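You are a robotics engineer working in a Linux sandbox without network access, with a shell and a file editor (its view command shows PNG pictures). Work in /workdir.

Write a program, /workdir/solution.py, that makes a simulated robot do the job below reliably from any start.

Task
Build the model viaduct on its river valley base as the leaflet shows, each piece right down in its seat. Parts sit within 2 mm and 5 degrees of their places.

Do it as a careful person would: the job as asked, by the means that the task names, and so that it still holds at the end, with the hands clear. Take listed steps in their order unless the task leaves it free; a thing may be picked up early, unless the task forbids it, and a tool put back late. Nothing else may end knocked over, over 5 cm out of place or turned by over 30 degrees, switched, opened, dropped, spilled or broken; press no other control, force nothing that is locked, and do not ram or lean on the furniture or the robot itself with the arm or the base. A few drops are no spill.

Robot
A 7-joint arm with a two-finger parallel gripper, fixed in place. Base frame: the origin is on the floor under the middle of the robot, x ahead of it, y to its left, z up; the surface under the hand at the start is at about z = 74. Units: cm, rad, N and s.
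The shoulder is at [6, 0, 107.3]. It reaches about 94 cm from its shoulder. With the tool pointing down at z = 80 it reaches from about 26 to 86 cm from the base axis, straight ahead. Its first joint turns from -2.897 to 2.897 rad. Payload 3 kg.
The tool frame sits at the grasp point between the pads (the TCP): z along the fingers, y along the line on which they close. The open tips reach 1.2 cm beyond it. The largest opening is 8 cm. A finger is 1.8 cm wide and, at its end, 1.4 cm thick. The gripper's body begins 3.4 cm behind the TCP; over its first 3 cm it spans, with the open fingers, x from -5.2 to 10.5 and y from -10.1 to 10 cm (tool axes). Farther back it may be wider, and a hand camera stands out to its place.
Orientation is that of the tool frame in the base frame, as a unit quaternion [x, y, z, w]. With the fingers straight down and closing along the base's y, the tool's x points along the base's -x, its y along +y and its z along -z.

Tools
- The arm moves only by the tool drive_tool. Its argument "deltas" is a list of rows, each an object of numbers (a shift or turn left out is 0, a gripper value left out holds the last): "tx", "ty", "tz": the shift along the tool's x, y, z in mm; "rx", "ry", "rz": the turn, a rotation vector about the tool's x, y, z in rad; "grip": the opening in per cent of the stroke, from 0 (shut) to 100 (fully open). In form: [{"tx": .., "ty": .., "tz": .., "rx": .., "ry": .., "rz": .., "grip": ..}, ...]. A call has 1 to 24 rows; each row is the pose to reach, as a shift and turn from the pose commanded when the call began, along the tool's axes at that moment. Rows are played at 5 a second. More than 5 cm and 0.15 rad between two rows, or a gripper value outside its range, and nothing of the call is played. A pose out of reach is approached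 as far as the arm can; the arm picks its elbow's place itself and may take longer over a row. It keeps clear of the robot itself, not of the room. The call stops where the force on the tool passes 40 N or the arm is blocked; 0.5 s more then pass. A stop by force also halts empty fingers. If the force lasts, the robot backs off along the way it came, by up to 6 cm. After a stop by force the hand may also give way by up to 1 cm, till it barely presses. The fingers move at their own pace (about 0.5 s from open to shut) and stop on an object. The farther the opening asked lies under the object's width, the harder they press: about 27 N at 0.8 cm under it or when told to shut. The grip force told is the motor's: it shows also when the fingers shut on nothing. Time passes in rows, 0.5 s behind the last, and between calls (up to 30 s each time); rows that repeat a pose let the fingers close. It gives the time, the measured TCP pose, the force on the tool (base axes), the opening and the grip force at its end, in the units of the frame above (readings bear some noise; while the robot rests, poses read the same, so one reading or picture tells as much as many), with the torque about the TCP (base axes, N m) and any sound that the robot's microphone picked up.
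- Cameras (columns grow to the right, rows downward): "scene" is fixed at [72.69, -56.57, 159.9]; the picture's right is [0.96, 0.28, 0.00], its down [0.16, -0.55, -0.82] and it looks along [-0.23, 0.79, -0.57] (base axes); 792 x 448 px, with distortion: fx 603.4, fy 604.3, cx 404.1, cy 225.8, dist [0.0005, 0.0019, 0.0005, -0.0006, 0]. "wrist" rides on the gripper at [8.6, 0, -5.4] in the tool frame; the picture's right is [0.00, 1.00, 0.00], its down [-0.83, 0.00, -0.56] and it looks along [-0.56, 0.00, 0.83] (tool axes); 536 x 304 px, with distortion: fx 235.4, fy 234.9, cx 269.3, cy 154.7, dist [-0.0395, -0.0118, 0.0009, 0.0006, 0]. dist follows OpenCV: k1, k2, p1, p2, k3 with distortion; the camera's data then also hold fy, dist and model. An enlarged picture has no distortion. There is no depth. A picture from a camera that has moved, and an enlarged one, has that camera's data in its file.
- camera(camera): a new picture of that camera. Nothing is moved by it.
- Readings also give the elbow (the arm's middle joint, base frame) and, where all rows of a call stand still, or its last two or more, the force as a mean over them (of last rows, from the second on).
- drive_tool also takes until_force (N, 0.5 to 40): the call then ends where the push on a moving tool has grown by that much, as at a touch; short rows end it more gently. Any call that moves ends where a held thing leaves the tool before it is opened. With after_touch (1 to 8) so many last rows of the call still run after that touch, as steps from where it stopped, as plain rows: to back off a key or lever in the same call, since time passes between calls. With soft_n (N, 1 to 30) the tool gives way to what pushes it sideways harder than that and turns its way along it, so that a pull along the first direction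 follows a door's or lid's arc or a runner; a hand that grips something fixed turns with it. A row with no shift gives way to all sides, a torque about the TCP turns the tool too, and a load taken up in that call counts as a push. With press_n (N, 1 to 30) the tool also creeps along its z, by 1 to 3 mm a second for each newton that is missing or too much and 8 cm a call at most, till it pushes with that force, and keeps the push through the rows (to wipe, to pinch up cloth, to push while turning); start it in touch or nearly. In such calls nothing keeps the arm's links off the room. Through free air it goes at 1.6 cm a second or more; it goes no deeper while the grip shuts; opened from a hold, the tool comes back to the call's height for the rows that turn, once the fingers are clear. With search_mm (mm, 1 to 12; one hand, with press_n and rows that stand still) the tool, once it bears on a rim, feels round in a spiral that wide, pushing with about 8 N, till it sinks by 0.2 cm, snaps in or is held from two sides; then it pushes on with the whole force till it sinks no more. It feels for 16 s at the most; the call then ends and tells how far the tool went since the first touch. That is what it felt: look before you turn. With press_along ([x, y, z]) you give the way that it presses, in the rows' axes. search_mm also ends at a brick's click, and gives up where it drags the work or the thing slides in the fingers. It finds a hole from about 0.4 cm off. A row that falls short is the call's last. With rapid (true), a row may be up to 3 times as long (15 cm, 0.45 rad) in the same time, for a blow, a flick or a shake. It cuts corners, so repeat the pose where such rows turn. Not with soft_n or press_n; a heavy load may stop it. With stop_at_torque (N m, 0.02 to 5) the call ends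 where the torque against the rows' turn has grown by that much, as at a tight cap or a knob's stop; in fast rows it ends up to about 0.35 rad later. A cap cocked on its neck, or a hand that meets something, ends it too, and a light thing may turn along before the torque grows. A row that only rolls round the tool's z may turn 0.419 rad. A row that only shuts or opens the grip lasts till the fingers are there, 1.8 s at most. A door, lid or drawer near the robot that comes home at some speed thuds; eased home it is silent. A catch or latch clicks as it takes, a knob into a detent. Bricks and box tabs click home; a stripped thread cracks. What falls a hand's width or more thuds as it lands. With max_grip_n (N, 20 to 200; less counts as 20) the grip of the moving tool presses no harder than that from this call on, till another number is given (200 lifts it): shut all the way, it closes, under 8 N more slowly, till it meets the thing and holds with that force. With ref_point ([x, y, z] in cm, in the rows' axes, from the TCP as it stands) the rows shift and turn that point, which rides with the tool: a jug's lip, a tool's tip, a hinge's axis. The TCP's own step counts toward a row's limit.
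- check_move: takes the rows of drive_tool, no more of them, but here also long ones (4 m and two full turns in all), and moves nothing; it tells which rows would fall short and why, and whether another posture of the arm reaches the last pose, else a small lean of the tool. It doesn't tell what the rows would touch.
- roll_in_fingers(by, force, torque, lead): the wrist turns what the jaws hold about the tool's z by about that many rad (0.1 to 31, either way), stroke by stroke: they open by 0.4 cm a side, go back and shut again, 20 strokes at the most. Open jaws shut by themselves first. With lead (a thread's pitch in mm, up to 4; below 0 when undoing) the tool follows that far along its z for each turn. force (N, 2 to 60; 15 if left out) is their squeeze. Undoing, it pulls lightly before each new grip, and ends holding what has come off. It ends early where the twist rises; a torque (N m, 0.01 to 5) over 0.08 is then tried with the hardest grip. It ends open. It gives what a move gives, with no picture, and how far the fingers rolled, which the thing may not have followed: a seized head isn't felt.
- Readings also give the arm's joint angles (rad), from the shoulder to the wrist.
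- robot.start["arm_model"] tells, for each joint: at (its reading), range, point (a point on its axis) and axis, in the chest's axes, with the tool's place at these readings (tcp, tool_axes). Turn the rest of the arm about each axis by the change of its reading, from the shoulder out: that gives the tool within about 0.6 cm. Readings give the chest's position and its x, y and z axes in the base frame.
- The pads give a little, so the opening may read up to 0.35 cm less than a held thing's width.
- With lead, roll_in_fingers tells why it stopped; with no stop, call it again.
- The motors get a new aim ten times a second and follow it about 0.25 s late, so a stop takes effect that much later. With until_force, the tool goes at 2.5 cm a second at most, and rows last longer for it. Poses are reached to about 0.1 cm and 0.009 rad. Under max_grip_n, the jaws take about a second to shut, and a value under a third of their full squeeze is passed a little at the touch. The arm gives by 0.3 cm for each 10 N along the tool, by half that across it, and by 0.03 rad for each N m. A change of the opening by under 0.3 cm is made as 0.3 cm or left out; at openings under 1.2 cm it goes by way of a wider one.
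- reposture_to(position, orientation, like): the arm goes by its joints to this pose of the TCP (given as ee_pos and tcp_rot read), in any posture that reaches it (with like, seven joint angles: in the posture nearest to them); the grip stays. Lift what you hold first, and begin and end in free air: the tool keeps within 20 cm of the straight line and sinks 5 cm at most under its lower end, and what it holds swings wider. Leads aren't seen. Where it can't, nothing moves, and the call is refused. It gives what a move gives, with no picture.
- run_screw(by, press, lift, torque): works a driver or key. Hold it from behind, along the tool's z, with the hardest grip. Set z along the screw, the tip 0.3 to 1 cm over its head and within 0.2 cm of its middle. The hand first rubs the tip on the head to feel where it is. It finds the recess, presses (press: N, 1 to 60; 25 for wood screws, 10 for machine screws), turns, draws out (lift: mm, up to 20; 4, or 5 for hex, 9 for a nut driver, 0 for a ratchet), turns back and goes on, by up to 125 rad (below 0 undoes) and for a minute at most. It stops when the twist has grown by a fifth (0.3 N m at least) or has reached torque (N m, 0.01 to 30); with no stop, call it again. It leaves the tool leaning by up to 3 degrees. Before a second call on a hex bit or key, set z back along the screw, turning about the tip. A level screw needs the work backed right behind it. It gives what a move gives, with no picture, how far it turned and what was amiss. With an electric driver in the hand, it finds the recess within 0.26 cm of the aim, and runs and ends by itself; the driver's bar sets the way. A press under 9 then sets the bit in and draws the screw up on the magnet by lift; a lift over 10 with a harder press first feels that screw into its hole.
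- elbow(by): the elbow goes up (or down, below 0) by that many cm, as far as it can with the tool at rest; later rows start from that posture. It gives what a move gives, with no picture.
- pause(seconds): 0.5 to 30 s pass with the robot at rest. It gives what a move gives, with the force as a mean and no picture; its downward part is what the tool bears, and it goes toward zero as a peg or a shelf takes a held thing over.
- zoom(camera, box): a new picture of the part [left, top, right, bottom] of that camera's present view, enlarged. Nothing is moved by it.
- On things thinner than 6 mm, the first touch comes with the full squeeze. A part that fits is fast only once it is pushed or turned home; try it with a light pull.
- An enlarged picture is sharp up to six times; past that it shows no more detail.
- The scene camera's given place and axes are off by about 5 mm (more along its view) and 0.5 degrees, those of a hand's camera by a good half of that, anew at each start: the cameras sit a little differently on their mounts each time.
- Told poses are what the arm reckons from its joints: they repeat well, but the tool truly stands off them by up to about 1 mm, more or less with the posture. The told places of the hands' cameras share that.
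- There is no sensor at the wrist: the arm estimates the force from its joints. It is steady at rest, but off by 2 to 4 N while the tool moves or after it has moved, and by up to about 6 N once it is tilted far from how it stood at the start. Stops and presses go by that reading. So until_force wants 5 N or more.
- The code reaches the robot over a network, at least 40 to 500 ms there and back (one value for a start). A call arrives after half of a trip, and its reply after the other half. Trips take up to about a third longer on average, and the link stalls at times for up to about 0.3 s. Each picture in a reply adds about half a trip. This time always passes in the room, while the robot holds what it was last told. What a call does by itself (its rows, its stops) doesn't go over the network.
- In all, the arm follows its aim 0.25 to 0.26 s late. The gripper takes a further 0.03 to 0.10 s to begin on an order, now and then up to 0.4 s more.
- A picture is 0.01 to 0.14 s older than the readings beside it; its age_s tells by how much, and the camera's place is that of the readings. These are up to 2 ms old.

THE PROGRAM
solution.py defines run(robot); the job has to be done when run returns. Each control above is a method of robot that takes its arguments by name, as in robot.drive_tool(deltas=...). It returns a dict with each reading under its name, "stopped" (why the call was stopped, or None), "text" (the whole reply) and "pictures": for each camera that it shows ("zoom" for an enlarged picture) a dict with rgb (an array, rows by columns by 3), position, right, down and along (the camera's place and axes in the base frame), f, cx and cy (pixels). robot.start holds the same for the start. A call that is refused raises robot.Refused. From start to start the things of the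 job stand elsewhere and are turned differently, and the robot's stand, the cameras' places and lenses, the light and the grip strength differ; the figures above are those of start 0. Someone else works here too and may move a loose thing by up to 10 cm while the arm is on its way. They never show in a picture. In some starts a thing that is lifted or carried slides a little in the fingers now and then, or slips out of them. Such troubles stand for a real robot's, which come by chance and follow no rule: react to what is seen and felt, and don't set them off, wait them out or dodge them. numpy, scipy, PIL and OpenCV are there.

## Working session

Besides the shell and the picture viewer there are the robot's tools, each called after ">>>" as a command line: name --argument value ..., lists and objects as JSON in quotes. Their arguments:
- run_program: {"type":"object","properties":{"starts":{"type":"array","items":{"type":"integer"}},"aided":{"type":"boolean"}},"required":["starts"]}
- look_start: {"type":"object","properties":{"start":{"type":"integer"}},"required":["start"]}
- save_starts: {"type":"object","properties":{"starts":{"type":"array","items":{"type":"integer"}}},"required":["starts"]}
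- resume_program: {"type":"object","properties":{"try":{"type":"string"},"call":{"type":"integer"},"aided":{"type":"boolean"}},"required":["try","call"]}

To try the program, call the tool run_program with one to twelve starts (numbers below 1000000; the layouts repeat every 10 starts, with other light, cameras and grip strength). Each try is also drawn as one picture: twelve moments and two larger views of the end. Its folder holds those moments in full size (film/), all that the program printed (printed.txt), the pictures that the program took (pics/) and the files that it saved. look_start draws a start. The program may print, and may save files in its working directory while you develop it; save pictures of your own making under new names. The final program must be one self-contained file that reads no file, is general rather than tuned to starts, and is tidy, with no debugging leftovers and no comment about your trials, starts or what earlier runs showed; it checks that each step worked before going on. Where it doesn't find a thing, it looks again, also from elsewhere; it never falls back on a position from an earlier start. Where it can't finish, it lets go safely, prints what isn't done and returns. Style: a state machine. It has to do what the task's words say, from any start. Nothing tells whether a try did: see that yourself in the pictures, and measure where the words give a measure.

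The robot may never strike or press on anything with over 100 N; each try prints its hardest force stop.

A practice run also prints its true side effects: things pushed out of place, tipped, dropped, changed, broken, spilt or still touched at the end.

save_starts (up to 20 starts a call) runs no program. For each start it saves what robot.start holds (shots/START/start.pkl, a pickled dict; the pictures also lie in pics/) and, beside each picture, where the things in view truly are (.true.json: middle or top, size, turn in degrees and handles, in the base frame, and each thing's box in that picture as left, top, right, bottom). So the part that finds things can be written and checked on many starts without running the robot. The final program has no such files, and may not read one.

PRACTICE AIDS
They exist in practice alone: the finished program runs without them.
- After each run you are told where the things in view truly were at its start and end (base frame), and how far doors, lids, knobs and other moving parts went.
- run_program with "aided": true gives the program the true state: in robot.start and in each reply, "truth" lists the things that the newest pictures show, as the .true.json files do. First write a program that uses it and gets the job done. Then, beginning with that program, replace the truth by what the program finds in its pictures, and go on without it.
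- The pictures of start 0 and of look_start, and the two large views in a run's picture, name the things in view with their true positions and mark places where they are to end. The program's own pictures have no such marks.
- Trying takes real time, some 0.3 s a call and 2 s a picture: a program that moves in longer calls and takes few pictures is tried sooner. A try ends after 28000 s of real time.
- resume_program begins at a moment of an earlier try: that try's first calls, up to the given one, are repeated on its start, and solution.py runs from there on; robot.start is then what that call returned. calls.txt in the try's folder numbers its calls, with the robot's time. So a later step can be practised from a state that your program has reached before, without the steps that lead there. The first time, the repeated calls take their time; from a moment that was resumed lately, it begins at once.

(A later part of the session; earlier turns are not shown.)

```bash
cd /workdir; ls -la . dev runs shots; wc -l dev/*.py
```

```text
.:
total 40
drwxr-xr-x  7 agent agent 4096 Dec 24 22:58 .
drwxr-xr-x 22 root  root  4096 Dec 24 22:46 ..
drwxr-xr-x  2 agent agent 4096 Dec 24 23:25 dev
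-rw-r--r--  1 agent agent  536 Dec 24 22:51 mont.py
drwxr-xr-x  2 agent agent 4096 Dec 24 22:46 pics
drwxr-xr-x  7 agent agent 4096 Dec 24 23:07 runs
drwxr-xr-x 12 agent agent 4096 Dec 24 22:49 shots
-rw-r--r--  1 agent agent 3551 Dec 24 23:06 solution.py
drwxr-xr-x  3 agent agent 4096 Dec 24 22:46 start0

dev:
total 100
drwxr-xr-x 2 agent agent  4096 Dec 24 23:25 .
drwxr-xr-x 7 agent agent  4096 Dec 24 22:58 ..
-rw-r--r-- 1 agent agent  7481 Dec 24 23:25 arm.py
-rw-r--r-- 1 agent agent  3750 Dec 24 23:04 ba.py
-rw-r--r-- 1 agent agent  5983 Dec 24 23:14 ba_state.pkl
-rw-r--r-- 1 agent agent 11043 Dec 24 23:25 core.py
-rw-r--r-- 1 agent agent 14865 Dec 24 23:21 core_ba.py
-rw-r--r-- 1 agent agent  3133 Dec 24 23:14 dims.json
-rw-r--r-- 1 agent agent  7433 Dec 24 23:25 kit.py
-rw-r--r-- 1 agent agent  1431 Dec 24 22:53 mv.py
-rw-r--r-- 1 agent agent   858 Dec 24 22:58 ortho.py
-rw-r--r-- 1 agent agent  5502 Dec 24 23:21 pmodel.py
-rw-r--r-- 1 agent agent 14820 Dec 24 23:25 sight.py

runs:
total 28
drwxr-xr-x 7 agent agent 4096 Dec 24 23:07 .
drwxr-xr-x 7 agent agent 4096 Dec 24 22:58 ..
drwxr-xr-x 4 agent agent 4096 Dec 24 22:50 002_start0
drwxr-xr-x 4 agent agent 4096 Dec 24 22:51 003_start6
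drwxr-xr-x 4 agent agent 4096 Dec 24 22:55 004_start6
drwxr-xr-x 4 agent agent 4096 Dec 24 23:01 005_start6
drwxr-xr-x 4 agent agent 4096 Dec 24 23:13 006_start6

shots:
total 48
drwxr-xr-x 12 agent agent 4096 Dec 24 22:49 .
drwxr-xr-x  7 agent agent 4096 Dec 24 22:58 ..
drwxr-xr-x  3 agent agent 4096 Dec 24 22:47 0
drwxr-xr-x  3 agent agent 4096 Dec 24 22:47 1
drwxr-xr-x  3 agent agent 4096 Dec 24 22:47 2
drwxr-xr-x  3 agent agent 4096 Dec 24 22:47 3
drwxr-xr-x  3 agent agent 4096 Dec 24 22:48 4
drwxr-xr-x  3 agent agent 4096 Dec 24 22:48 5
drwxr-xr-x  3 agent agent 4096 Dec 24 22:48 6
drwxr-xr-x  3 agent agent 4096 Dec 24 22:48 7
drwxr-xr-x  3 agent agent 4096 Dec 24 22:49 8
drwxr-xr-x  3 agent agent 4096 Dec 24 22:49 9
  154 dev/arm.py
   57 dev/ba.py
  258 dev/core.py
  317 dev/core_ba.py
  151 dev/kit.py
   28 dev/mv.py
   13 dev/ortho.py
   74 dev/pmodel.py
  263 dev/sight.py
 1315 total
```

```bash
cd /workdir; cat dev/core.py
```

```text
from functools import lru_cache

import numpy as np
import cv2
from scipy.linalg import eigh
from scipy.ndimage import gaussian_filter1d, grey_dilation
from scipy.spatial import ConvexHull
from scipy.spatial.transform import Rotation

# ---------------------------------------------------------------- rigid motions

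UP = np.array([0.0, 0.0, 1.0])


def pose(position=(0, 0, 0), rotation=None):
    matrix = np.eye(4)
    matrix[:3, 3] = position
    if rotation is not None:
        matrix[:3, :3] = rotation
    return matrix


def turn(vector):
    return Rotation.from_rotvec(vector).as_matrix()


def turn_vector(rotation):
    return Rotation.from_matrix(rotation).as_rotvec()


def flat_pose(x, y, z, yaw=0.0):
    return pose((x, y, z), turn(UP * yaw))


def inverse(matrix):
    return pose(-matrix[:3, :3].T @ matrix[:3, 3], matrix[:3, :3].T)


def apply(matrix, points):
    return np.asarray(points, float) @ matrix[:3, :3].T + matrix[:3, 3]


def twist_pose(twist):
    return pose(twist[:3], turn(twist[3:]))


def pose_twist(matrix):
    return np.r_[matrix[:3, 3], turn_vector(matrix[:3, :3])]


def yaw_of(matrix):
    return np.arctan2(matrix[1, 0], matrix[0, 0])


def unit(vector):
    return np.asarray(vector, float) / max(np.linalg.norm(vector), 1e-9)


# ---------------------------------------------------------------- shapes

COLOURS = {
    "pale": (212, 186, 146), "stone": (158, 126, 78), "granite": (104, 90, 72), "slate": (93, 86, 77),
    "timber": (90, 68, 42), "door": (265, 222, 156), "glass": (205, 200, 168), "brick": (124, 72, 45),
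    "grass": (108, 120, 54), "water": (85, 104, 92), "soil": (70, 54, 38), "wood": (192, 150, 96),
    "table": (172, 156, 128), "ballast": (92, 75, 56), "sleeper": (76, 58, 42), "rail": (230, 200, 148),
    "slot": (76, 62, 44), "rubber": (48, 42, 36), "metal": (190, 175, 150),
}
MATERIALS = list(COLOURS)
ALBEDO = np.array([COLOURS[name] for name in MATERIALS], float)


class Shape:
    """A union of convex solids, each given as (corner points, material)."""

    def __init__(self, solids):
        self.points = np.vstack([points for points, _ in solids])
        self.faces, normals, materials, edges, buried, first = [], [], [], [], [], 0
        self.bounds = [ConvexHull(points).equations for points, _ in solids]
        for (points, material), planes in zip(solids, self.bounds):
            owners = {}
            for index in np.unique(np.round(planes, 4) + 0.0, axis=0, return_index=True)[1]:
                normal, offset = planes[index, :3], planes[index, 3]
                ring = np.flatnonzero(np.abs(points @ normal + offset) < 1e-4)
                spokes = points[ring] - points[ring].mean(axis=0)
                ring = ring[np.argsort(np.arctan2(np.cross(spokes[0], spokes) @ normal, spokes @ spokes[0]))] + first
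                for ends in zip(ring, np.roll(ring, 1)):
                    owners.setdefault(tuple(sorted(ends)), []).append(len(self.faces))
                skin = self.points[ring] * 0.99 + self.points[ring].mean(axis=0) * 0.01 + normal * 1e-3
                buried.append(any((skin @ other[:, :3].T + other[:, 3] < 1e-4).all() for other in self.bounds))
                self.faces.append(ring)
                normals.append(normal)
                materials.append(MATERIALS.index(material))
            edges += [ends + tuple(faces) for ends, faces in owners.items() if len(faces) == 2]
            first += len(points)
        self.normals, self.materials, self.edges = np.array(normals), np.array(materials), np.array(edges)
        self.exposed = ~np.array(buried)
        self.edges = self.edges[self.exposed[self.edges[:, 2:]].any(axis=1)]
        self.anchors = np.array([ring[0] for ring in self.faces])
        self.low, self.high = self.points.min(axis=0), self.points.max(axis=0)
        self.centre = (self.low + self.high) / 2
        self.hull = self.points[ConvexHull(self.points).vertices]
        self.radius = np.linalg.norm(self.hull - self.centre, axis=1).max()

    def skin(self, spacing):
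        """Points that cover the outer faces."""
        points = []
        for face in np.flatnonzero(self.exposed):
            ring = self.points[self.faces[face]]
            for b, c in zip(ring[1:], ring[2:]):
                count = int(np.linalg.norm([b - ring[0], c - ring[0], c - b], axis=1).max() / spacing) + 1
                i, j = np.tril_indices(count + 1)
                points.append(ring[0] + np.outer(i - j, b - ring[0]) / count + np.outer(j, c - ring[0]) / count)
        points = np.vstack([self.hull] + points)
        kept = np.unique(np.round(points / spacing), axis=0, return_index=True)[1]
        return np.vstack([self.hull, points[kept]])


class Body:
    def __init__(self, shape, place):
        self.shape, self.pose = shape, place

    @property
    def middle(self):
        return apply(self.pose, self.shape.centre)

    @property
    def corners(self):
        return apply(self.pose, self.shape.hull)

    def distance(self, points, limit=4.0):
        """How far points lie outside the body (negative inside), up to the limit."""
        local = apply(inverse(self.pose), points)
        result = np.full(len(local), limit)
        near = np.flatnonzero(((local > self.shape.low - limit) & (local < self.shape.high + limit)).all(axis=1))
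        for planes in self.shape.bounds if len(near) else ():
            result[near] = np.minimum(result[near], (local[near] @ planes[:, :3].T + planes[:, 3]).max(axis=1))
        return result


def loft(*levels):
    """Corners of stacked rectangles, each (middle x, middle y, length, width, z)."""
    return np.array([(x + i * dx / 2, y + j * dy / 2, z)
                     for x, y, dx, dy, z in levels for i in (-1, 1) for j in (-1, 1)], float)


def block(x, y, dx, dy, bottom, top):
    return loft((x, y, dx, dy, bottom), (x, y, dx, dy, top))


def peg(x, y, dx, dy, bottom, height, bevel):
    top = bottom + height
    return loft((x, y, dx, dy, bottom), (x, y, dx, dy, top - bevel), (x, y, dx - 2 * bevel, dy - 2 * bevel, top))


def extrude(outline, axis, start, end):
    return np.array([np.insert(np.array(corner, float), axis, level) for corner in outline for level in (start, end)])


# ---------------------------------------------------------------- pictures

GAMMA = 2.2
FEATURE_MIX = np.array([[0.33, 2.2, 0.6], [0.45, -2.2, 0.6], [0.22, 0.0, -1.2]])


def features(rgb):
    """Log brightness and two stressed log colour ratios: their steps ignore exposure and colour cast."""
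    return np.log(np.maximum(rgb, 0) + 14.0) @ FEATURE_MIX


class View:
    """An undistorted picture and its camera. `screens` are the fingers, where they hide part of it."""

    def __init__(self, rgb, focal, centre, camera):
        self.rgb = rgb.astype(np.float32)
        self.height, self.width = rgb.shape[:2]
        self.f, self.centre, self.pose = focal, np.array(centre, float), camera
        self.screens = []

    def local(self, points):
        return (points - self.pose[:3, 3]) @ self.pose[:3, :3]

    def pixels(self, local):
        return local[..., :2] / np.maximum(local[..., 2:], 0.5) * self.f + self.centre

    def project(self, points):
        return self.pixels(self.local(points))

    def inside(self, pixels, margin=0):
        return ((pixels >= margin) & (pixels <= np.array([self.width, self.height]) - 1 - margin)).all(axis=-1)

    def rays(self, pixels):
        return np.concatenate([(pixels - self.centre) / self.f, np.ones_like(pixels[..., :1])], axis=-1)


def sample(image, pixels):
    """Bilinear values of an image at a two-dimensional array of pixel positions."""
    return cv2.remap(image, pixels.astype(np.float32), None, cv2.INTER_LINEAR, borderMode=cv2.BORDER_REPLICATE)


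def clip_near(polygon, near=1.0):
    kept = []
    for a, b in zip(polygon, np.roll(polygon, -1, axis=0)):
        if a[2] >= near:
            kept.append(a)
        if (a[2] >= near) != (b[2] >= near):
            kept.append(a + (b - a) * (near - a[2]) / (b[2] - a[2]))
    return np.array(kept)


class Rendering:
    """Which face of which body each pixel of a view should show. Face 0 is the backdrop."""

    def __init__(self, view, bodies, backdrop="table"):
        self.view = view
        self.labels = np.zeros((view.height, view.width), np.int32)
        nearness = np.zeros(self.labels.shape, np.float32)
        across = ((np.arange(view.width) - view.centre[0]) / view.f).astype(np.float32)
        down = ((np.arange(view.height) - view.centre[1]) / view.f).astype(np.float32)[:, None]
        planes, normals, materials = [np.zeros((1, 3))], [UP[None]], [[MATERIALS.index(backdrop)]]
        self.first, count = {}, 1
        size = np.array([view.width, view.height])
        for body in list(bodies) + view.screens:
            shape = body.shape
            local = view.local(apply(body.pose, shape.points))
            pixels = view.pixels(local)
            normal = shape.normals @ body.pose[:3, :3].T
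            facing = normal @ view.pose[:3, :3]
            offset = np.einsum("ij,ij->i", facing, local[shape.anchors])
            plane = facing / np.where(np.abs(offset) < 1e-6, 1e-6, offset)[:, None]
            in_view = local[:, 2].max() > 1 and (pixels.max(axis=0) >= 0).all() and (pixels.min(axis=0) < size).all()
            for face in np.flatnonzero(shape.exposed & (offset < -0.05)) if in_view else ():
                ring = shape.faces[face]
                if local[ring, 2].max() <= 1:
                    continue
                outline = pixels[ring] if local[ring, 2].min() >= 1 else view.pixels(clip_near(local[ring]))
                x0, y0 = np.maximum(outline.min(axis=0), 0).astype(int)
                x1, y1 = np.minimum(outline.max(axis=0) + 2, size).astype(int)
                if x1 <= x0 or y1 <= y0:
                    continue
                mask = np.zeros((y1 - y0, x1 - x0), np.uint8)
                cv2.fillConvexPoly(mask, np.round((outline - (x0, y0)) * 16).astype(np.int32), 1, cv2.LINE_8, 4)
                a, b, c = plane[face].astype(np.float32)
                depth = np.minimum(a * across[x0:x1] + b * down[y0:y1] + c, 1 / max(local[ring, 2].min(), 1))
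                nearer = (mask > 0) & (depth > nearness[y0:y1, x0:x1])
                nearness[y0:y1, x0:x1][nearer] = depth[nearer]
                self.labels[y0:y1, x0:x1][nearer] = count + face
            self.first[body] = count
            count += len(shape.faces)
            planes.append(plane)
            normals.append(normal)
            materials.append(shape.materials)
        self.planes, self.normals, self.materials = np.vstack(planes), np.vstack(normals), np.concatenate(materials)
        self.colours = ALBEDO[self.materials] * (0.63 + 0.37 * self.normals[:, 2:]).clip(0.45, 1)
        self.features = features(self.colours)

    def at(self, pixels):
        x, y = np.round(pixels).astype(int).transpose(pixels.ndim - 1, *range(pixels.ndim - 1))
        return self.labels[y.clip(0, self.view.height - 1), x.clip(0, self.view.width - 1)]
```

```bash
cd /workdir; cat dev/sight.py
```

```text
# ---------------------------------------------------------------- edge matching

class Edges:
    """The visible, contrasting edges of some bodies in one view, cut into short pieces."""

    def __init__(self, rendering, bodies, piece=14.0):
        view = self.view = rendering.view
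        ends = np.vstack([apply(body.pose, body.shape.points)[body.shape.edges[:, :2]] for body in bodies])
        faces = np.vstack([body.shape.edges[:, 2:] + rendering.first[body] for body in bodies])
        owner = np.repeat(np.arange(len(bodies)), [len(body.shape.edges) for body in bodies])
        local = view.local(ends)
        span = np.diff(view.pixels(local), axis=1)[:, 0]
        length = np.linalg.norm(span, axis=1)
        counts = np.where((local[..., 2].min(axis=1) > 1) & (length > 7), np.ceil(length / piece), 0)
        counts = counts.clip(0, 150).astype(int)
        edge = np.repeat(np.arange(len(counts)), counts)
        rank = np.arange(len(edge)) - np.repeat(np.cumsum(counts) - counts, counts)
        trim = (1.5 / length[edge])[:, None]
        along = trim + (1 - 2 * trim) * (rank[:, None] + np.linspace(0.07, 0.93, 7)) / counts[edge, None]
        points = ends[edge, :1] + along[..., None] * (ends[edge, 1:] - ends[edge, :1])
        local = view.local(points)
        pixels = view.pixels(local)
        normal = span[edge, ::-1] * (-1, 1) / length[edge, None]

        near, far = (np.array([rendering.at(pixels + side * gap * normal[:, None]) for side in (-1, 1)])
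                     for gap in (1.4, 3.0))
        owned = ((near == faces[edge, :1]) | (near == faces[edge, 1:])).any(axis=0)
        hidden = (np.einsum("spkj,pkj->spk", rendering.planes[near], local) > 1 + 0.06 / local[..., 2]).any(axis=0)
        looks = rendering.features
        step = looks[near[1]] - looks[near[0]]
        expected = np.sort(step, axis=1)[:, 3]
        clean = np.linalg.norm(looks[near] - looks[far], axis=-1).max(axis=0) < 0.22
        alike = np.linalg.norm(step - expected[:, None], axis=-1) < 0.25
        good = owned & ~hidden & clean & alike & view.inside(pixels, 5)
        keep = (good.sum(axis=1) >= 5) & (np.linalg.norm(expected, axis=1) > 0.27)

        self.share = good[keep] / good[keep].sum(axis=1, keepdims=True)
        self.samples, self.normal, self.expected = pixels[keep], normal[keep], expected[keep]
        self.owner = owner[edge[keep]]
        self.points = np.einsum("pk,pkj->pj", self.share, points[keep])
        middle = view.local(self.points)
        slope = np.column_stack([self.normal, -(self.normal * middle[:, :2]).sum(axis=1) / middle[:, 2]])
        self.gradient = (slope * view.f / middle[:, 2:]) @ view.pose[:3, :3].T

    def jacobian(self, frame):
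        """Pixels across each piece for a small twist about `frame`, in that frame's axes."""
        lever = np.cross(self.points - frame[:3, 3], self.gradient)
        return np.hstack([self.gradient @ frame[:3, :3], lever @ frame[:3, :3]])

    def read(self, reach):
        """For each piece and offset across it: the exact place of a colour step there, and its score."""
        if not len(self.points):
            return np.zeros((2, 0, 2 * reach + 1))
        offsets = np.arange(-reach - 4, reach + 5)
        grid = self.samples[:, :, None] + offsets[:, None] * self.normal[:, None, None]
        values = sample(self.view.rgb, grid.reshape(len(grid), -1, 2)).reshape(*grid.shape[:3], 3)
        looks = features(np.einsum("pk,pkoc->poc", self.share, values))
        score = step_score((looks[:, 6:-2] + looks[:, 7:-1] - looks[:, 1:-7] - looks[:, 2:-6]) / 2,
                           self.expected[:, None])
        light = np.einsum("pk,pkoc->poc", self.share, 255 * (values / 255) ** GAMMA)
        change = gaussian_filter1d(light, 0.8, axis=1, order=1)
        direction = light[:, 6:-2] - light[:, 2:-6]
        direction /= np.linalg.norm(direction, axis=2, keepdims=True) + 1e-6
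        left, mid, right = ((change[:, k:k + 2 * reach + 1] * direction).sum(axis=2) for k in (3, 4, 5))
        peak = (mid >= left) & (mid > right) & (mid > 0.2)
        fraction = np.where(peak, 0.5 * (left - right) / np.minimum(left - 2 * mid + right, -1e-6), 0)
        return np.array([offsets[4:-4] + fraction, peak * score])


def step_score(seen, expected):
    """From 0 to 1: how well a colour step agrees with the expected one in size and hue."""
    size = np.sqrt((expected ** 2).sum(axis=-1))
    step = (seen * expected).sum(axis=-1) / size
    agreement = step / (np.sqrt((seen ** 2).sum(axis=-1)) + 0.03)
    return (step / (0.7 * np.minimum(size, 0.8))).clip(0, 1) * agreement.clip(0, 1) ** 2


def nearest_steps(steps, predicted, width):
    shifts, scores = steps
    weights = scores / (1 + ((shifts - predicted[:, None]) / width) ** 2) ** 2
    best = np.arange(len(predicted)), weights.argmax(axis=1)
    return shifts[best], weights[best]


def solve(steps, jacobian, sigma, so_far, start, width):
    """Robust least squares: the change of the unknowns that lays the pieces on the steps."""
    change = start
    for tolerance in np.geomspace(width, 1.2, 5):
        shifts, weights = nearest_steps(steps, jacobian @ change, tolerance)
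        weighted = jacobian.T * weights / tolerance ** 2
        change = np.linalg.solve(weighted @ jacobian + np.diag(sigma ** -2), weighted @ shifts - so_far / sigma ** 2)
    return change


def sweep(steps, jacobian, sigma, spread):
    """Tries a grid over the three least known unknowns; gives the best and the grid's pitch in pixels."""
    axes = [axis for axis in np.argsort(-spread)[:3] if spread[axis] > 1.5]
    if not axes:
        return np.zeros(6), 1.5
    counts = np.ceil(spread[axes] / 1.5).clip(1, 10).astype(int)
    pitch = max(1.5, (spread[axes] / counts).max())
    grid = np.zeros((np.prod(2 * counts + 1), 6))
    ticks = [np.linspace(-2.5, 2.5, 2 * count + 1) * sigma[axis] for axis, count in zip(axes, counts)]
    grid[:, axes] = np.stack(np.meshgrid(*ticks), axis=-1).reshape(-1, len(axes))
    lag = np.arange(-int(1.5 * pitch), int(1.5 * pitch) + 1)
    scores = grey_dilation(steps[1], structure=-0.35 * (lag[None] / pitch) ** 2, mode="constant").clip(0)
    rows = np.arange(0, len(scores), len(scores) // 500 + 1)
    columns = (grid @ jacobian[rows].T + scores.shape[1] / 2).astype(int).clip(0, scores.shape[1] - 1)
    total = scores[rows, columns].sum(axis=1) - 0.3 * ((grid / sigma) ** 2).sum(axis=1)
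    return grid[total.argmax()], pitch


def locate(views, group, scene, frame, sigma):
    """Moves a group of bodies as one till its edges meet those in the views.

    `sigma` tells how far it may be off, as a twist about `frame`. The result, from 0 to 1, is the
    share of the expected edges that were found, lowered if those that fix one direction are missing."""
    sigma, total = np.maximum(sigma, 1e-4), np.zeros(6)
    scene = [body for body in scene if body not in group] + list(group)
    for stage in range(3):
        edges = [Edges(Rendering(view, scene), group) for view in views]
        jacobian = np.vstack([found.jacobian(frame) for found in edges])
        if len(jacobian) < 8:
            return 0.0
        spread = 2.5 * sigma * np.percentile(np.abs(jacobian), 97, axis=0)
        reach = int(np.clip(np.linalg.norm(spread) + 4, 6, 70)) if stage == 0 else (8, 4)[stage - 1]
        steps = np.concatenate([found.read(reach) for found in edges], axis=1)
        start, width = sweep(steps, jacobian, sigma, spread) if stage == 0 else (np.zeros(6), 3.0 / stage)
        change = solve(steps, jacobian, sigma, total, start, width)
        total += change
        motion = frame @ twist_pose(change) @ inverse(frame)
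        frame = motion @ frame
        for body in group:
            body.pose = motion @ body.pose
    weights = nearest_steps(steps, jacobian @ change, 1.6)[1]
    prior = np.diag(4 / sigma ** 2)
    weakest = eigh(jacobian.T * weights @ jacobian + prior, jacobian.T @ jacobian + prior, eigvals_only=True)[0]
    return float(min(weights.mean(), weakest + 0.25))


def calibrate(views, bodies, known):
    """Fits flat-lying bodies, the table's height and the hand camera's seat on its mount all together.

    `known` is the mount's correction so far. Gives the further correction and the table's rise."""
    first = 3 * len(bodies)
    sigma = np.r_[[0.5, 0.5, 0.03] * len(bodies), 0.2, [0.25] * 3, [0.005] * 3,
                  ([0.03] * 3 + [0.0008] * 3) * len(views)]
    total = np.zeros(len(sigma))
    total[first + 1:first + 7] = pose_twist(known)
    correction = np.eye(4)
    for reach, width in ((12, 6.0), (7, 3.0), (4, 2.0)):
        blocks, steps = [], []
        for index, view in enumerate(views):
            edges = Edges(Rendering(view, bodies), bodies)
            rows = np.zeros((len(edges.points), len(sigma)))
            for number, body in enumerate(bodies):
                own = edges.owner == number
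                rows[own, 3 * number:3 * number + 3] = edges.jacobian(body.pose)[own][:, [0, 1, 5]]
            rows[:, first] = edges.gradient[:, 2]
            for column in (first + 1, first + 7 + 6 * index):
                rows[:, column:column + 6] = -edges.jacobian(view.pose)
            blocks.append(rows)
            steps.append(edges.read(reach))
        change = solve(np.concatenate(steps, axis=1), np.vstack(blocks), sigma, total, np.zeros(len(sigma)), width)
        total += change
        for body, (x, y, yaw) in zip(bodies, change[:first].reshape(-1, 3)):
            body.pose = body.pose @ flat_pose(x, y, change[first], yaw)
        shared, *own = change[first + 1:].reshape(-1, 6)
        correction = correction @ twist_pose(shared)
        for view, twist in zip(views, own):
            view.pose = view.pose @ twist_pose(shared + twist)
    return correction, total[first]


# ---------------------------------------------------------------- searching

SECTORS = 16
SEEN = 0.45


@lru_cache(maxsize=None)
def template(kind, rest, backdrop, sector):
    """Pairs of points on either side of a lying thing's edges, seen from one sector, and the steps between them."""
    body = Body(kind.shape, kind.rests[rest])
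    azimuth, elevation = (sector % SECTORS) * 2 * np.pi / SECTORS, (sector // SECTORS + 0.5) * np.pi / 12
    along = -np.array([np.cos(azimuth) * np.cos(elevation), np.sin(azimuth) * np.cos(elevation), np.sin(elevation)])
    right = unit(np.cross(along, UP))
    distance, scale = 30 + 2 * kind.shape.radius, 4 / kind.grain
    size = int(2.6 * kind.shape.radius * scale) + 20
    camera = pose(body.middle - distance * along, np.column_stack([right, np.cross(along, right), along]))
    view = View(np.zeros((size, size, 3)), distance * scale, (size / 2, size / 2), camera)
    edges = Edges(Rendering(view, [body], backdrop), [body], piece=9.0)
    chosen = np.unique(np.linspace(0, len(edges.points) - 1, min(len(edges.points), 48)).astype(int))
    across = edges.normal[chosen] @ camera[:3, :2].T * kind.grain
    return edges.points[chosen] - across, edges.points[chosen] + across, edges.expected[chosen].astype(np.float32)


def scan(views, kind, rest, backdrop, spots, yaws):
    """Rates each pairing of a yaw and a spot by how much of the thing's outline the views show there."""
    total, weight = np.zeros((2, len(yaws), len(spots)))
    for view in views:
        shown = np.flatnonzero(view.inside(view.project(spots), -20) & (view.local(spots)[:, 2] > 5))
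        if not len(shown):
            continue
        sight = view.pose[:3, 3] - spots[shown] - UP * kind.rests[rest][2, 3]
        distance = np.linalg.norm(sight, axis=1)
        blur = 0.35 * kind.grain * view.f / np.median(distance)
        image = cv2.GaussianBlur(features(view.rgb).astype(np.float32), (0, 0), max(blur, 0.5))
        band = (np.arcsin(sight[:, 2] / distance) / (np.pi / 12)).astype(int).clip(0, 5)
        origins = view.local(spots[shown]).astype(np.float32)
        for row, yaw in enumerate(yaws):
            azimuth = np.round((np.arctan2(sight[:, 1], sight[:, 0]) - yaw) * SECTORS / 2 / np.pi).astype(int)
            sectors = band * SECTORS + azimuth % SECTORS
            axes = (turn(UP * yaw).T @ view.pose[:3, :3]).astype(np.float32)
            for sector in np.unique(sectors):
                *sides, expected = template(kind, rest, backdrop, int(sector))
                if len(expected) < 6:
                    continue
                members = np.flatnonzero(sectors == sector)[:30000]
                inner, outer = (view.pixels(origins[members, None] + side.astype(np.float32) @ axes) for side in sides)
                seen = view.inside(inner, 2)
                scores = step_score(sample(image, outer) - sample(image, inner), expected) * seen
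                total[row, shown[members]] += scores.mean(axis=1)
                weight[row, shown[members]] += seen.mean(axis=1)
    return total / np.maximum(weight + 0.3, 1.0)


def spots_in(frame, length, width, pitch):
    """A grid over a rectangle about a frame's origin."""
    x, y = (np.linspace(-size / 2, size / 2, int(size / pitch) + 1) for size in (length, width))
    return apply(frame, np.stack(np.meshgrid(x, y, 0.0), axis=-1).reshape(-1, 3))


def search(views, kind, scene, spots, backdrop, count=1, yaws=None, rests=(0,)):
    """Finds up to `count` things of a kind that lie at some of the spots and clear of the known ones."""
    if not len(spots):
        return []
    pitch = 1.2 * kind.grain / kind.shape.radius
    if yaws is None:
        full = np.pi if kind.reversible else 2 * np.pi
        yaws = np.linspace(0, full, int(full / pitch) + 1, endpoint=False)
    guesses = []
    for rest in rests:
        scores = scan(views, kind, rest, backdrop, spots, yaws)
        for _ in range(3 * count + 4):
            row, column = np.unravel_index(scores.argmax(), scores.shape)
            guesses.append((scores[row, column], flat_pose(*spots[column], yaws[row]), rest))
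            similar = np.cos(np.asarray(yaws) - yaws[row]) > np.cos(4 * pitch)
            scores[np.ix_(similar, np.linalg.norm(spots - spots[column], axis=1) < 4 * kind.grain)] = 0
    fitted = []
    for score, frame, rest in sorted(guesses, key=lambda guess: -guess[0])[:3 * count + 6]:
        part = Part(kind, frame @ kind.rests[rest])
        if score > 0.12 and not part.overlaps(scene):
            sigma = np.array([0.6 * kind.grain, 0.6 * kind.grain, 0.04, 0, 0, 0.7 * pitch])
            fitted.append((locate(views, [part], scene, frame, sigma), frame, part))
    found = []
    for quality, frame, part in sorted(fitted, key=lambda entry: -entry[0]):
        if len(found) < count and quality > 0.3 and not part.overlaps(scene + found):
            if locate(views, [part], scene + found, frame, np.array([0.1, 0.1, 0.02, 0, 0, 0.01])) > SEEN:
                found.append(part)
    return found
```

```bash
cd /workdir; cat dev/kit.py dev/arm.py
```

```text
# ---------------------------------------------------------------- the kit

SIDES = (-1, 1)
RIVER, BANK, SPRINGING, DECK = 1.42, 3.62, 9.1, 15.7
AXIS, SPAN = 2.0, 10.8
TRAY, HOLDER = 0.6, 0.65


def base_solids():
    solids = [(block(0, 0, 43.95, 14.85, 0, 1.36), "soil"), (block(0, 0, 17.04, 14.85, 1.36, 1.44), "water"),
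              (peg(-17.5, -4.98, 2.16, 1.18, 3.63, 0.67, 0.15), "pale")]
    for side in SIDES:
        bank = [(side * x, z) for x, z in ((8.52, 1.36), (8.52, 1.44), (13.5, 3.63), (21.9, 3.63), (21.9, 1.36))]
        solids += [(extrude(bank, 1, -7.4, 7.4), "grass"),
                   (peg(side * SPAN / 2, AXIS, 1.35, 2.96, 1.44, 0.78, 0.15), "pale"),
                   (peg(side * 17.5, AXIS, 1.35, 2.96, 3.63, 0.78, 0.15), "pale")]
    return solids


def footing_solids():
    cutwaters = [(0, side * 4.3, z) for side in SIDES for z in (0, 1.6)]
    return [(np.vstack([block(0, 0, 3.2, 5.6, 0, 2.2), cutwaters]), "granite"),
            (peg(0, 0, 1.35, 2.96, 2.2, 0.78, 0.15), "pale")]


def pier_solids():
    ribs = [(peg(side * 0.65, 0, 0.57, 2.36, 5.49, 0.6, 0.14), "pale") for side in SIDES]
    return [(block(0, 0, 2.5, 5.0, 0, 5.14), "stone"), (block(0, 0, 2.79, 5.28, 5.14, 5.49), "pale")] + ribs


def abutment_solids():
    """The ledge that carries an arch points along -x."""
    solids = [(block(-0.63, 0, 4.65, 5.0, 0, 5.49), "stone"), (block(0, 0, 3.39, 5.0, 5.49, 11.12), "stone"),
              (block(0, 0, 3.39, 5.79, 11.12, 12.09), "pale"), (peg(0, 0, 1.1, 1.18, 12.09, 0.6, 0.14), "pale"),
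              (peg(-2.33, 0, 0.57, 2.36, 5.49, 0.6, 0.14), "pale")]
    for side in SIDES:
        solids += [(block(0.05, side * 2.43, 3.3, 0.75, 12.09, 14.33), "stone"),
                   (block(0.05, side * 2.43, 3.39, 0.83, 14.33, 14.59), "pale")]
    return solids


def arch_solids():
    curve = [(4.17 * np.cos(angle), 0.8 + 4.17 * np.sin(angle)) for angle in np.linspace(0, np.pi, 11)]
    solids = [(extrude([a, b, (b[0], 5.65), (a[0], 5.65)], 1, -2.5, 2.5), "stone") for a, b in zip(curve, curve[1:])]
    for side in SIDES:
        solids += [(block(side * 4.765, 0, 1.19, 5.0, 0, 5.65), "stone"),
                   (block(0, side * 2.3, 9.7, 0.58, 6.5, 6.62), "slot")]
    return solids + [(block(0, 0, 10.72, 5.79, 5.65, 6.61), "pale")]


def track_solids():
    sleepers = [(block(x, 0, 0.3, 3.0, 0.8, 1.0), "sleeper") for x in np.linspace(-19.09, 19.09, 57)]
    rails = [(block(0, side * 0.875, 39, 0.12, 1.0, 1.31), "rail") for side in SIDES]
    return [(block(0, 0, 39, 3.39, 0, 0.8), "ballast")] + sleepers + rails


def parapet_solids():
    """The origin is at the foot of the wall, above the tongue."""
    return [(peg(0, 0, 9.6, 0.55, 0, 0.6, 0.13) * (1, 1, -1), "pale"), (block(0, 0, 10.6, 0.59, 0, 2.02), "brick"),
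            (block(0, 0, 10.6, 0.61, 2.02, 2.21), "pale")]


def hut_solids():
    """The door and the window face -y."""
    return [(block(0, 0, 3.6, 2.4, 0, 2.51), "timber"),
            (extrude([(-1.3, 2.51), (1.3, 2.51), (0, 3.31)], 0, -1.9, 1.9), "slate"),
            (block(-0.8, -1.2, 1.0, 0.04, 0.01, 2.2), "door"), (block(0.8, -1.2, 1.0, 0.04, 1.1, 2.01), "glass")]


def tray_solids(length, width, holders=()):
    return [(block(0, 0, length, width, 0, TRAY), "wood")] + [
        (block(x, y, 11.2, 1.58, TRAY, TRAY + HOLDER), "wood") for x, y in holders]


class Grip:
    """A way to hold a part: the tool's pose in the part's frame, and the width between the pads."""

    def __init__(self, width, camera_yaw, tips, lean, shift, cost):
        rise = 1.2 * np.cos(lean) + 0.9 * abs(np.sin(lean))
        self.width, self.cost = width, cost
        self.tool = pose((0, 0, tips + rise), tool_axes(camera_yaw, lean))
        self.tool[:2, 3] = shift * np.cos(camera_yaw), shift * np.sin(camera_yaw)


def tool_axes(camera_yaw, lean=0.0):
    """Fingers down, the camera towards a yaw; a positive lean lowers the camera."""
    return turn(UP * camera_yaw) @ np.diag([1.0, -1.0, -1.0]) @ turn((0, -lean, 0))


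def grips(width, camera_yaws, tips, leans, shifts=(0,), cost=0.0):
    """Grips from above, with the finger tips reaching down to a height on the part. Angles in degrees."""
    return [Grip(width, np.radians(yaw), tips, np.radians(lean), shift, cost + abs(lean) / 12 + abs(shift) / 1.5)
            for yaw in camera_yaws for lean in leans for shift in shifts]


class Kind:
    """A kind of thing. `grain` is the size of the details by which it is searched for, `entry` the
    depth to which it goes into its seat, `reversible` whether it looks the same turned end for end."""

    def __init__(self, name, solids, grain, reversible=True, entry=0.0, holds=()):
        self.name, self.shape, self.grain, self.reversible = name, Shape(solids), grain, reversible
        self.entry, self.grips = entry, holds
        self.rests = [np.eye(4)]
        self.skin = self.shape.skin(0.8)
        self.ends = [np.eye(4), flat_pose(0, 0, 0, np.pi)] if reversible else [np.eye(4)]


class Part(Body):
    def __init__(self, kind, place):
        super().__init__(kind.shape, place)
        self.kind = kind

    def overlaps(self, bodies):
        skin = apply(self.pose, self.kind.skin)
        others = [body for body in bodies if body is not self]
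        return any(np.mean(body.distance(skin, 0.1) < -0.2) > 0.02 or
                   (body.kind is self.kind and np.linalg.norm(body.middle - self.middle) < 2.5)
                   for body in others if body.kind not in TRAYS)


BASE = Kind("base", base_solids(), 1.3, reversible=False)
FOOTING = Kind("pier footing", footing_solids(), 0.45, entry=0.8, holds=grips(3.2, (90, 270), 0.4, (0, 12, -12)))
PIER = Kind("pier", pier_solids(), 0.4, entry=0.8, holds=grips(2.5, (90, 270), 2.7, (0, 12, -12)))
ABUTMENT = Kind("abutment", abutment_solids(), 0.5, reversible=False, entry=0.8,
                holds=grips(5.8, (180,), 10.7, (0, 8, 16, -8, -16)) + grips(5.8, (0,), 10.7, (0, 16, -16), cost=1)
                + grips(3.4, (90, 270), 10.5, (0, 12, -12), cost=2))
ARCH = Kind("arch", arch_solids(), 0.45, entry=0.6,
            holds=grips(5.8, (0, 180), 5.1, (0, 10, 20, 25, 30, 35, 40, -10, -20), (0, 1.5, 3, 4.2)))
TRACK = Kind("track", track_solids(), 0.7, entry=0.6, holds=grips(3.4, (0, 180), 0.2, (0,)))
PARAPET = Kind("parapet", parapet_solids(), 0.3, entry=0.6, holds=grips(0.6, (0, 180), 1.5, (0, 8, 14, -8, -14)))
HUT = Kind("hut", hut_solids(), 0.35, reversible=False, entry=0.7, holds=grips(3.8, (270,), 1.0, (15, 20, 25, 30)))

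HOLDERS = [(x, y) for x in (-14, 0, 14) for y in (1.2, 4.82)]
TRAYS = {
    Kind("masonry tray", tray_solids(19, 31), 1.0): (FOOTING, PIER, ABUTMENT, HUT),
    Kind("arch tray", tray_solids(17, 31), 1.0): (ARCH,),
    Kind("track tray", tray_solids(44, 13, HOLDERS), 1.0, reversible=False): (TRACK, PARAPET),
}

# The leaflet's steps 2 to 8: each piece and its seat in the frame of the base.
LEAFLET = (
    [(FOOTING, flat_pose(side * SPAN / 2, AXIS, RIVER)) for side in SIDES]
    + [(PIER, flat_pose(side * SPAN / 2, AXIS, BANK)) for side in SIDES]
    + [(ABUTMENT, flat_pose(-17.9, AXIS, BANK, np.pi)), (ABUTMENT, flat_pose(17.9, AXIS, BANK))]
    + [(ARCH, flat_pose(bay * SPAN, AXIS, SPRINGING)) for bay in (-1, 0, 1)]
    + [(TRACK, flat_pose(0, AXIS, DECK))]
    + [(PARAPET, flat_pose(bay * SPAN, AXIS + side * 2.3, DECK)) for side in (1, -1) for bay in (-1, 0, 1)]
    + [(HUT, flat_pose(-17.5, -4.98, BANK))]
)


# ---------------------------------------------------------------- the robot

FINGER = Shape([(block(0, 0.72, 1.85, 1.44, -0.95, 1.2), "rubber"),
                (loft((0, 1.0, 2.0, 1.1, -0.9), (0, 1.95, 2.1, 1.4, -3.4)), "metal")])
PALM = Shape([
    (block(0, 0, 4.2, 20.2, -10.5, -3.4), "metal"), (block(-4.1, 0, 2.2, 3.0, -8.2, -4.1), "rubber"),
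    (apply(pose((8.6, 0, -5.4), turn((0, -0.6, 0))), block(0, 0, 2.4, 2.4, -2.5, 0)), "rubber"),
    (loft((5.0, 0, 6.0, 1.0, -9.6), (8.5, 0, 1.5, 1.0, -6.5)), "rubber"),
    (extrude([(4.8 * np.cos(a), 4.8 * np.sin(a)) for a in np.arange(8) * np.pi / 4], 2, -27, -10.5), "metal"),
])
FINGER_SKIN, PALM_SKIN = FINGER.skin(0.35), PALM.skin(0.9)
STROKE = 8.0


def finger_poses(gap):
    return [flat_pose(0, gap / 2, 0), flat_pose(0, -gap / 2, 0, np.pi)]


def finger_skin(gap):
    return np.vstack([apply(place, FINGER_SKIN) for place in finger_poses(gap)])


def raised(place, height):
    return pose(UP * height) @ place


class Arm:
    """Straight moves of the tool, and what the arm can reach."""

    WRIST_RANGE = np.radians((-190, 102))

    def __init__(self, robot):
        self.robot = robot
        model = robot.start["arm_model"]
        points, tcp, axis = np.array(model["point"]), np.array(model["tcp"]), np.array(model["axis"][6])
        self.shoulder = points[0] + robot.start["chest position"]
        self.length = np.linalg.norm(points[3] - points[0]) + np.linalg.norm(points[4] - points[3])
        self.hand_length = (tcp - points[4]) @ axis
        self.wrist_offset = np.linalg.norm(np.cross(tcp - points[4], axis))
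        self.note(robot.start)

    def note(self, reply):
        self.tool = pose(reply["ee_pos"], Rotation.from_quat(reply["tcp_rot"]).as_matrix())
        self.gap, self.squeeze = reply["finger_gap"], reply["gripper_force"]
        self.force, self.stopped = np.array(reply["contact_force"]), reply["stopped"]

    def posture(self, tool):
        """The reach that is left at a tool pose, and about how far the last joint is turned there."""
        x, y, z = apply(inverse(tool), self.shoulder) + UP * self.hand_length
        spare = self.length - np.hypot(np.hypot(x, y) - self.wrist_offset, z)
        return spare, (-np.arctan2(y, x) + 1.25 * np.pi) % (2 * np.pi) - 1.25 * np.pi

    def strain(self, tool):
        """A cost for working at a tool pose; infinite where the arm cannot."""
        spare, wrist = self.posture(tool)
        if spare < 0.7 or not self.WRIST_RANGE[0] < wrist < self.WRIST_RANGE[1]:
            return np.inf
        return max(0.0, 2.5 - spare) * 1.5 + 0.25 * wrist ** 2 + 4 * max(0.0, 0.7 + tool[2, 2])

    def within_reach(self, tool, spare=0.7):
        """The pose itself or, if that is too far out, one drawn towards the shoulder."""
        tool = tool.copy()
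        for _ in range(4):
            tool[:2, 3] += unit((self.shoulder - tool[:3, 3])[:2]) * max(0.0, spare - self.posture(tool)[0])
        return tool

    def path(self, start, goal, step):
        """Poses from start to goal, eased at both ends, that turn the way the last joint allows."""
        bearings = [np.arctan2(*(end[:2, 3] - self.shoulder[:2])[::-1]) for end in (start, goal)]
        swing = (bearings[1] - bearings[0] + np.pi) % (2 * np.pi) - np.pi
        swing -= self.posture(goal)[1] - self.posture(start)[1]
        rest = turn_vector(start[:3, :3].T @ turn(-UP * swing) @ goal[:3, :3])
        direct = turn_vector(start[:3, :3].T @ goal[:3, :3])
        if np.linalg.norm(direct) < 1.0:
            swing, rest = 0.0, direct
        shift = goal[:3, 3] - start[:3, 3]
        count = int(1.3 * max(np.linalg.norm(shift) / step, (abs(swing) + np.linalg.norm(rest)) / 0.13)) + 1
        shares = np.arange(1, count + 1) / count
        shares -= 0.3 * np.sin(2 * np.pi * shares) / (2 * np.pi)
        return [pose(start[:3, 3] + share * shift, turn(UP * swing * share) @ start[:3, :3] @ turn(rest * share))
                for share in shares]

    def follow(self, poses, opening=None, **options):
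        """Drives through poses. False if the move was cut short."""
        poses, origin = list(poses) + [poses[-1]], self.tool
        for first in range(0, len(poses), 24):
            rows = []
            for place in poses[first:first + 24]:
                twist = pose_twist(inverse(origin) @ place) * (10, 10, 10, 1, 1, 1)
                rows.append(dict(zip(("tx", "ty", "tz", "rx", "ry", "rz"), twist.tolist())))
                if opening is not None:
                    rows[-1]["grip"] = float(np.clip(100 * opening / STROKE, 0, 100))
            self.note(self.robot.drive_tool(deltas=rows, **options))
            origin = place
            if self.stopped or np.linalg.norm(self.tool[:3, 3] - origin[:3, 3]) > 1.5:
                return False
        return True

    def move(self, goal, step=3.0, opening=None, **options):
        return self.follow(self.path(self.tool, goal, step), opening, **options)

    def set_opening(self, opening):
        self.follow([self.tool] * 3, opening)

    def holds(self, width):
        return width - 0.4 < self.gap < width + 0.3 and self.squeeze > 5


def camera_pose(picture):
    axes = np.column_stack([picture["right"], picture["down"], picture["along"]])
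    return pose(picture["position"], Rotation.from_matrix(axes).as_matrix())


class Cameras:
    """Takes undistorted, enlarged pictures, with the cameras' poses corrected as far as they are known."""

    def __init__(self, robot, arm):
        self.robot, self.arm = robot, arm
        self.frames = {name: View(picture["rgb"], picture["f"], (picture["cx"], picture["cy"]), camera_pose(picture))
                       for name, picture in robot.start["pictures"].items()}
        self.mount = inverse(arm.tool) @ self.frames["wrist"].pose
        self.correction = {"wrist": np.eye(4), "scene": np.eye(4)}

    def look(self, camera, points=None, largest=3.0):
        """The camera's whole view, or that part of it which holds some points."""
        frame = self.frames[camera]
        if camera == "wrist":
            frame.pose = self.arm.tool @ self.mount
        size = np.array([frame.width, frame.height], float)
        middle, half = size / 2, size / 2
        if points is not None:
            pixels = frame.project(points).clip(0, size)
            low, high = pixels.min(axis=0), pixels.max(axis=0)
            half = size / 2 * np.clip(((high - low + 24) / size).max(), 1 / largest, 1)
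            middle = np.clip((low + high) / 2, half, size - half)
        picture = self.robot.zoom(camera=camera, box=np.r_[middle - half, middle + half].tolist())["pictures"]["zoom"]
        told = camera_pose(picture)
        view = View(picture["rgb"], picture["f"], (picture["cx"] - 0.5, picture["cy"] - 0.5),
                    told @ self.correction[camera])
        if camera == "wrist":
            self.arm.tool = told @ inverse(self.mount)
        view.screens = [Body(FINGER, self.arm.tool @ place) for place in finger_poses(self.arm.gap)]
        if camera == "scene":
            view.screens.append(Body(PALM, self.arm.tool))
        return view

    def aimed(self, target, camera_yaw, distance, lean=0.0):
        """The tool pose at which the hand camera looks at a point from a distance."""
        tool = pose(rotation=tool_axes(camera_yaw, lean))
        camera = tool @ self.mount
        tool[:3, 3] = target - camera[:3, 3] - distance * camera[:3, 2]
        return self.arm.within_reach(tool, 2.0)
```

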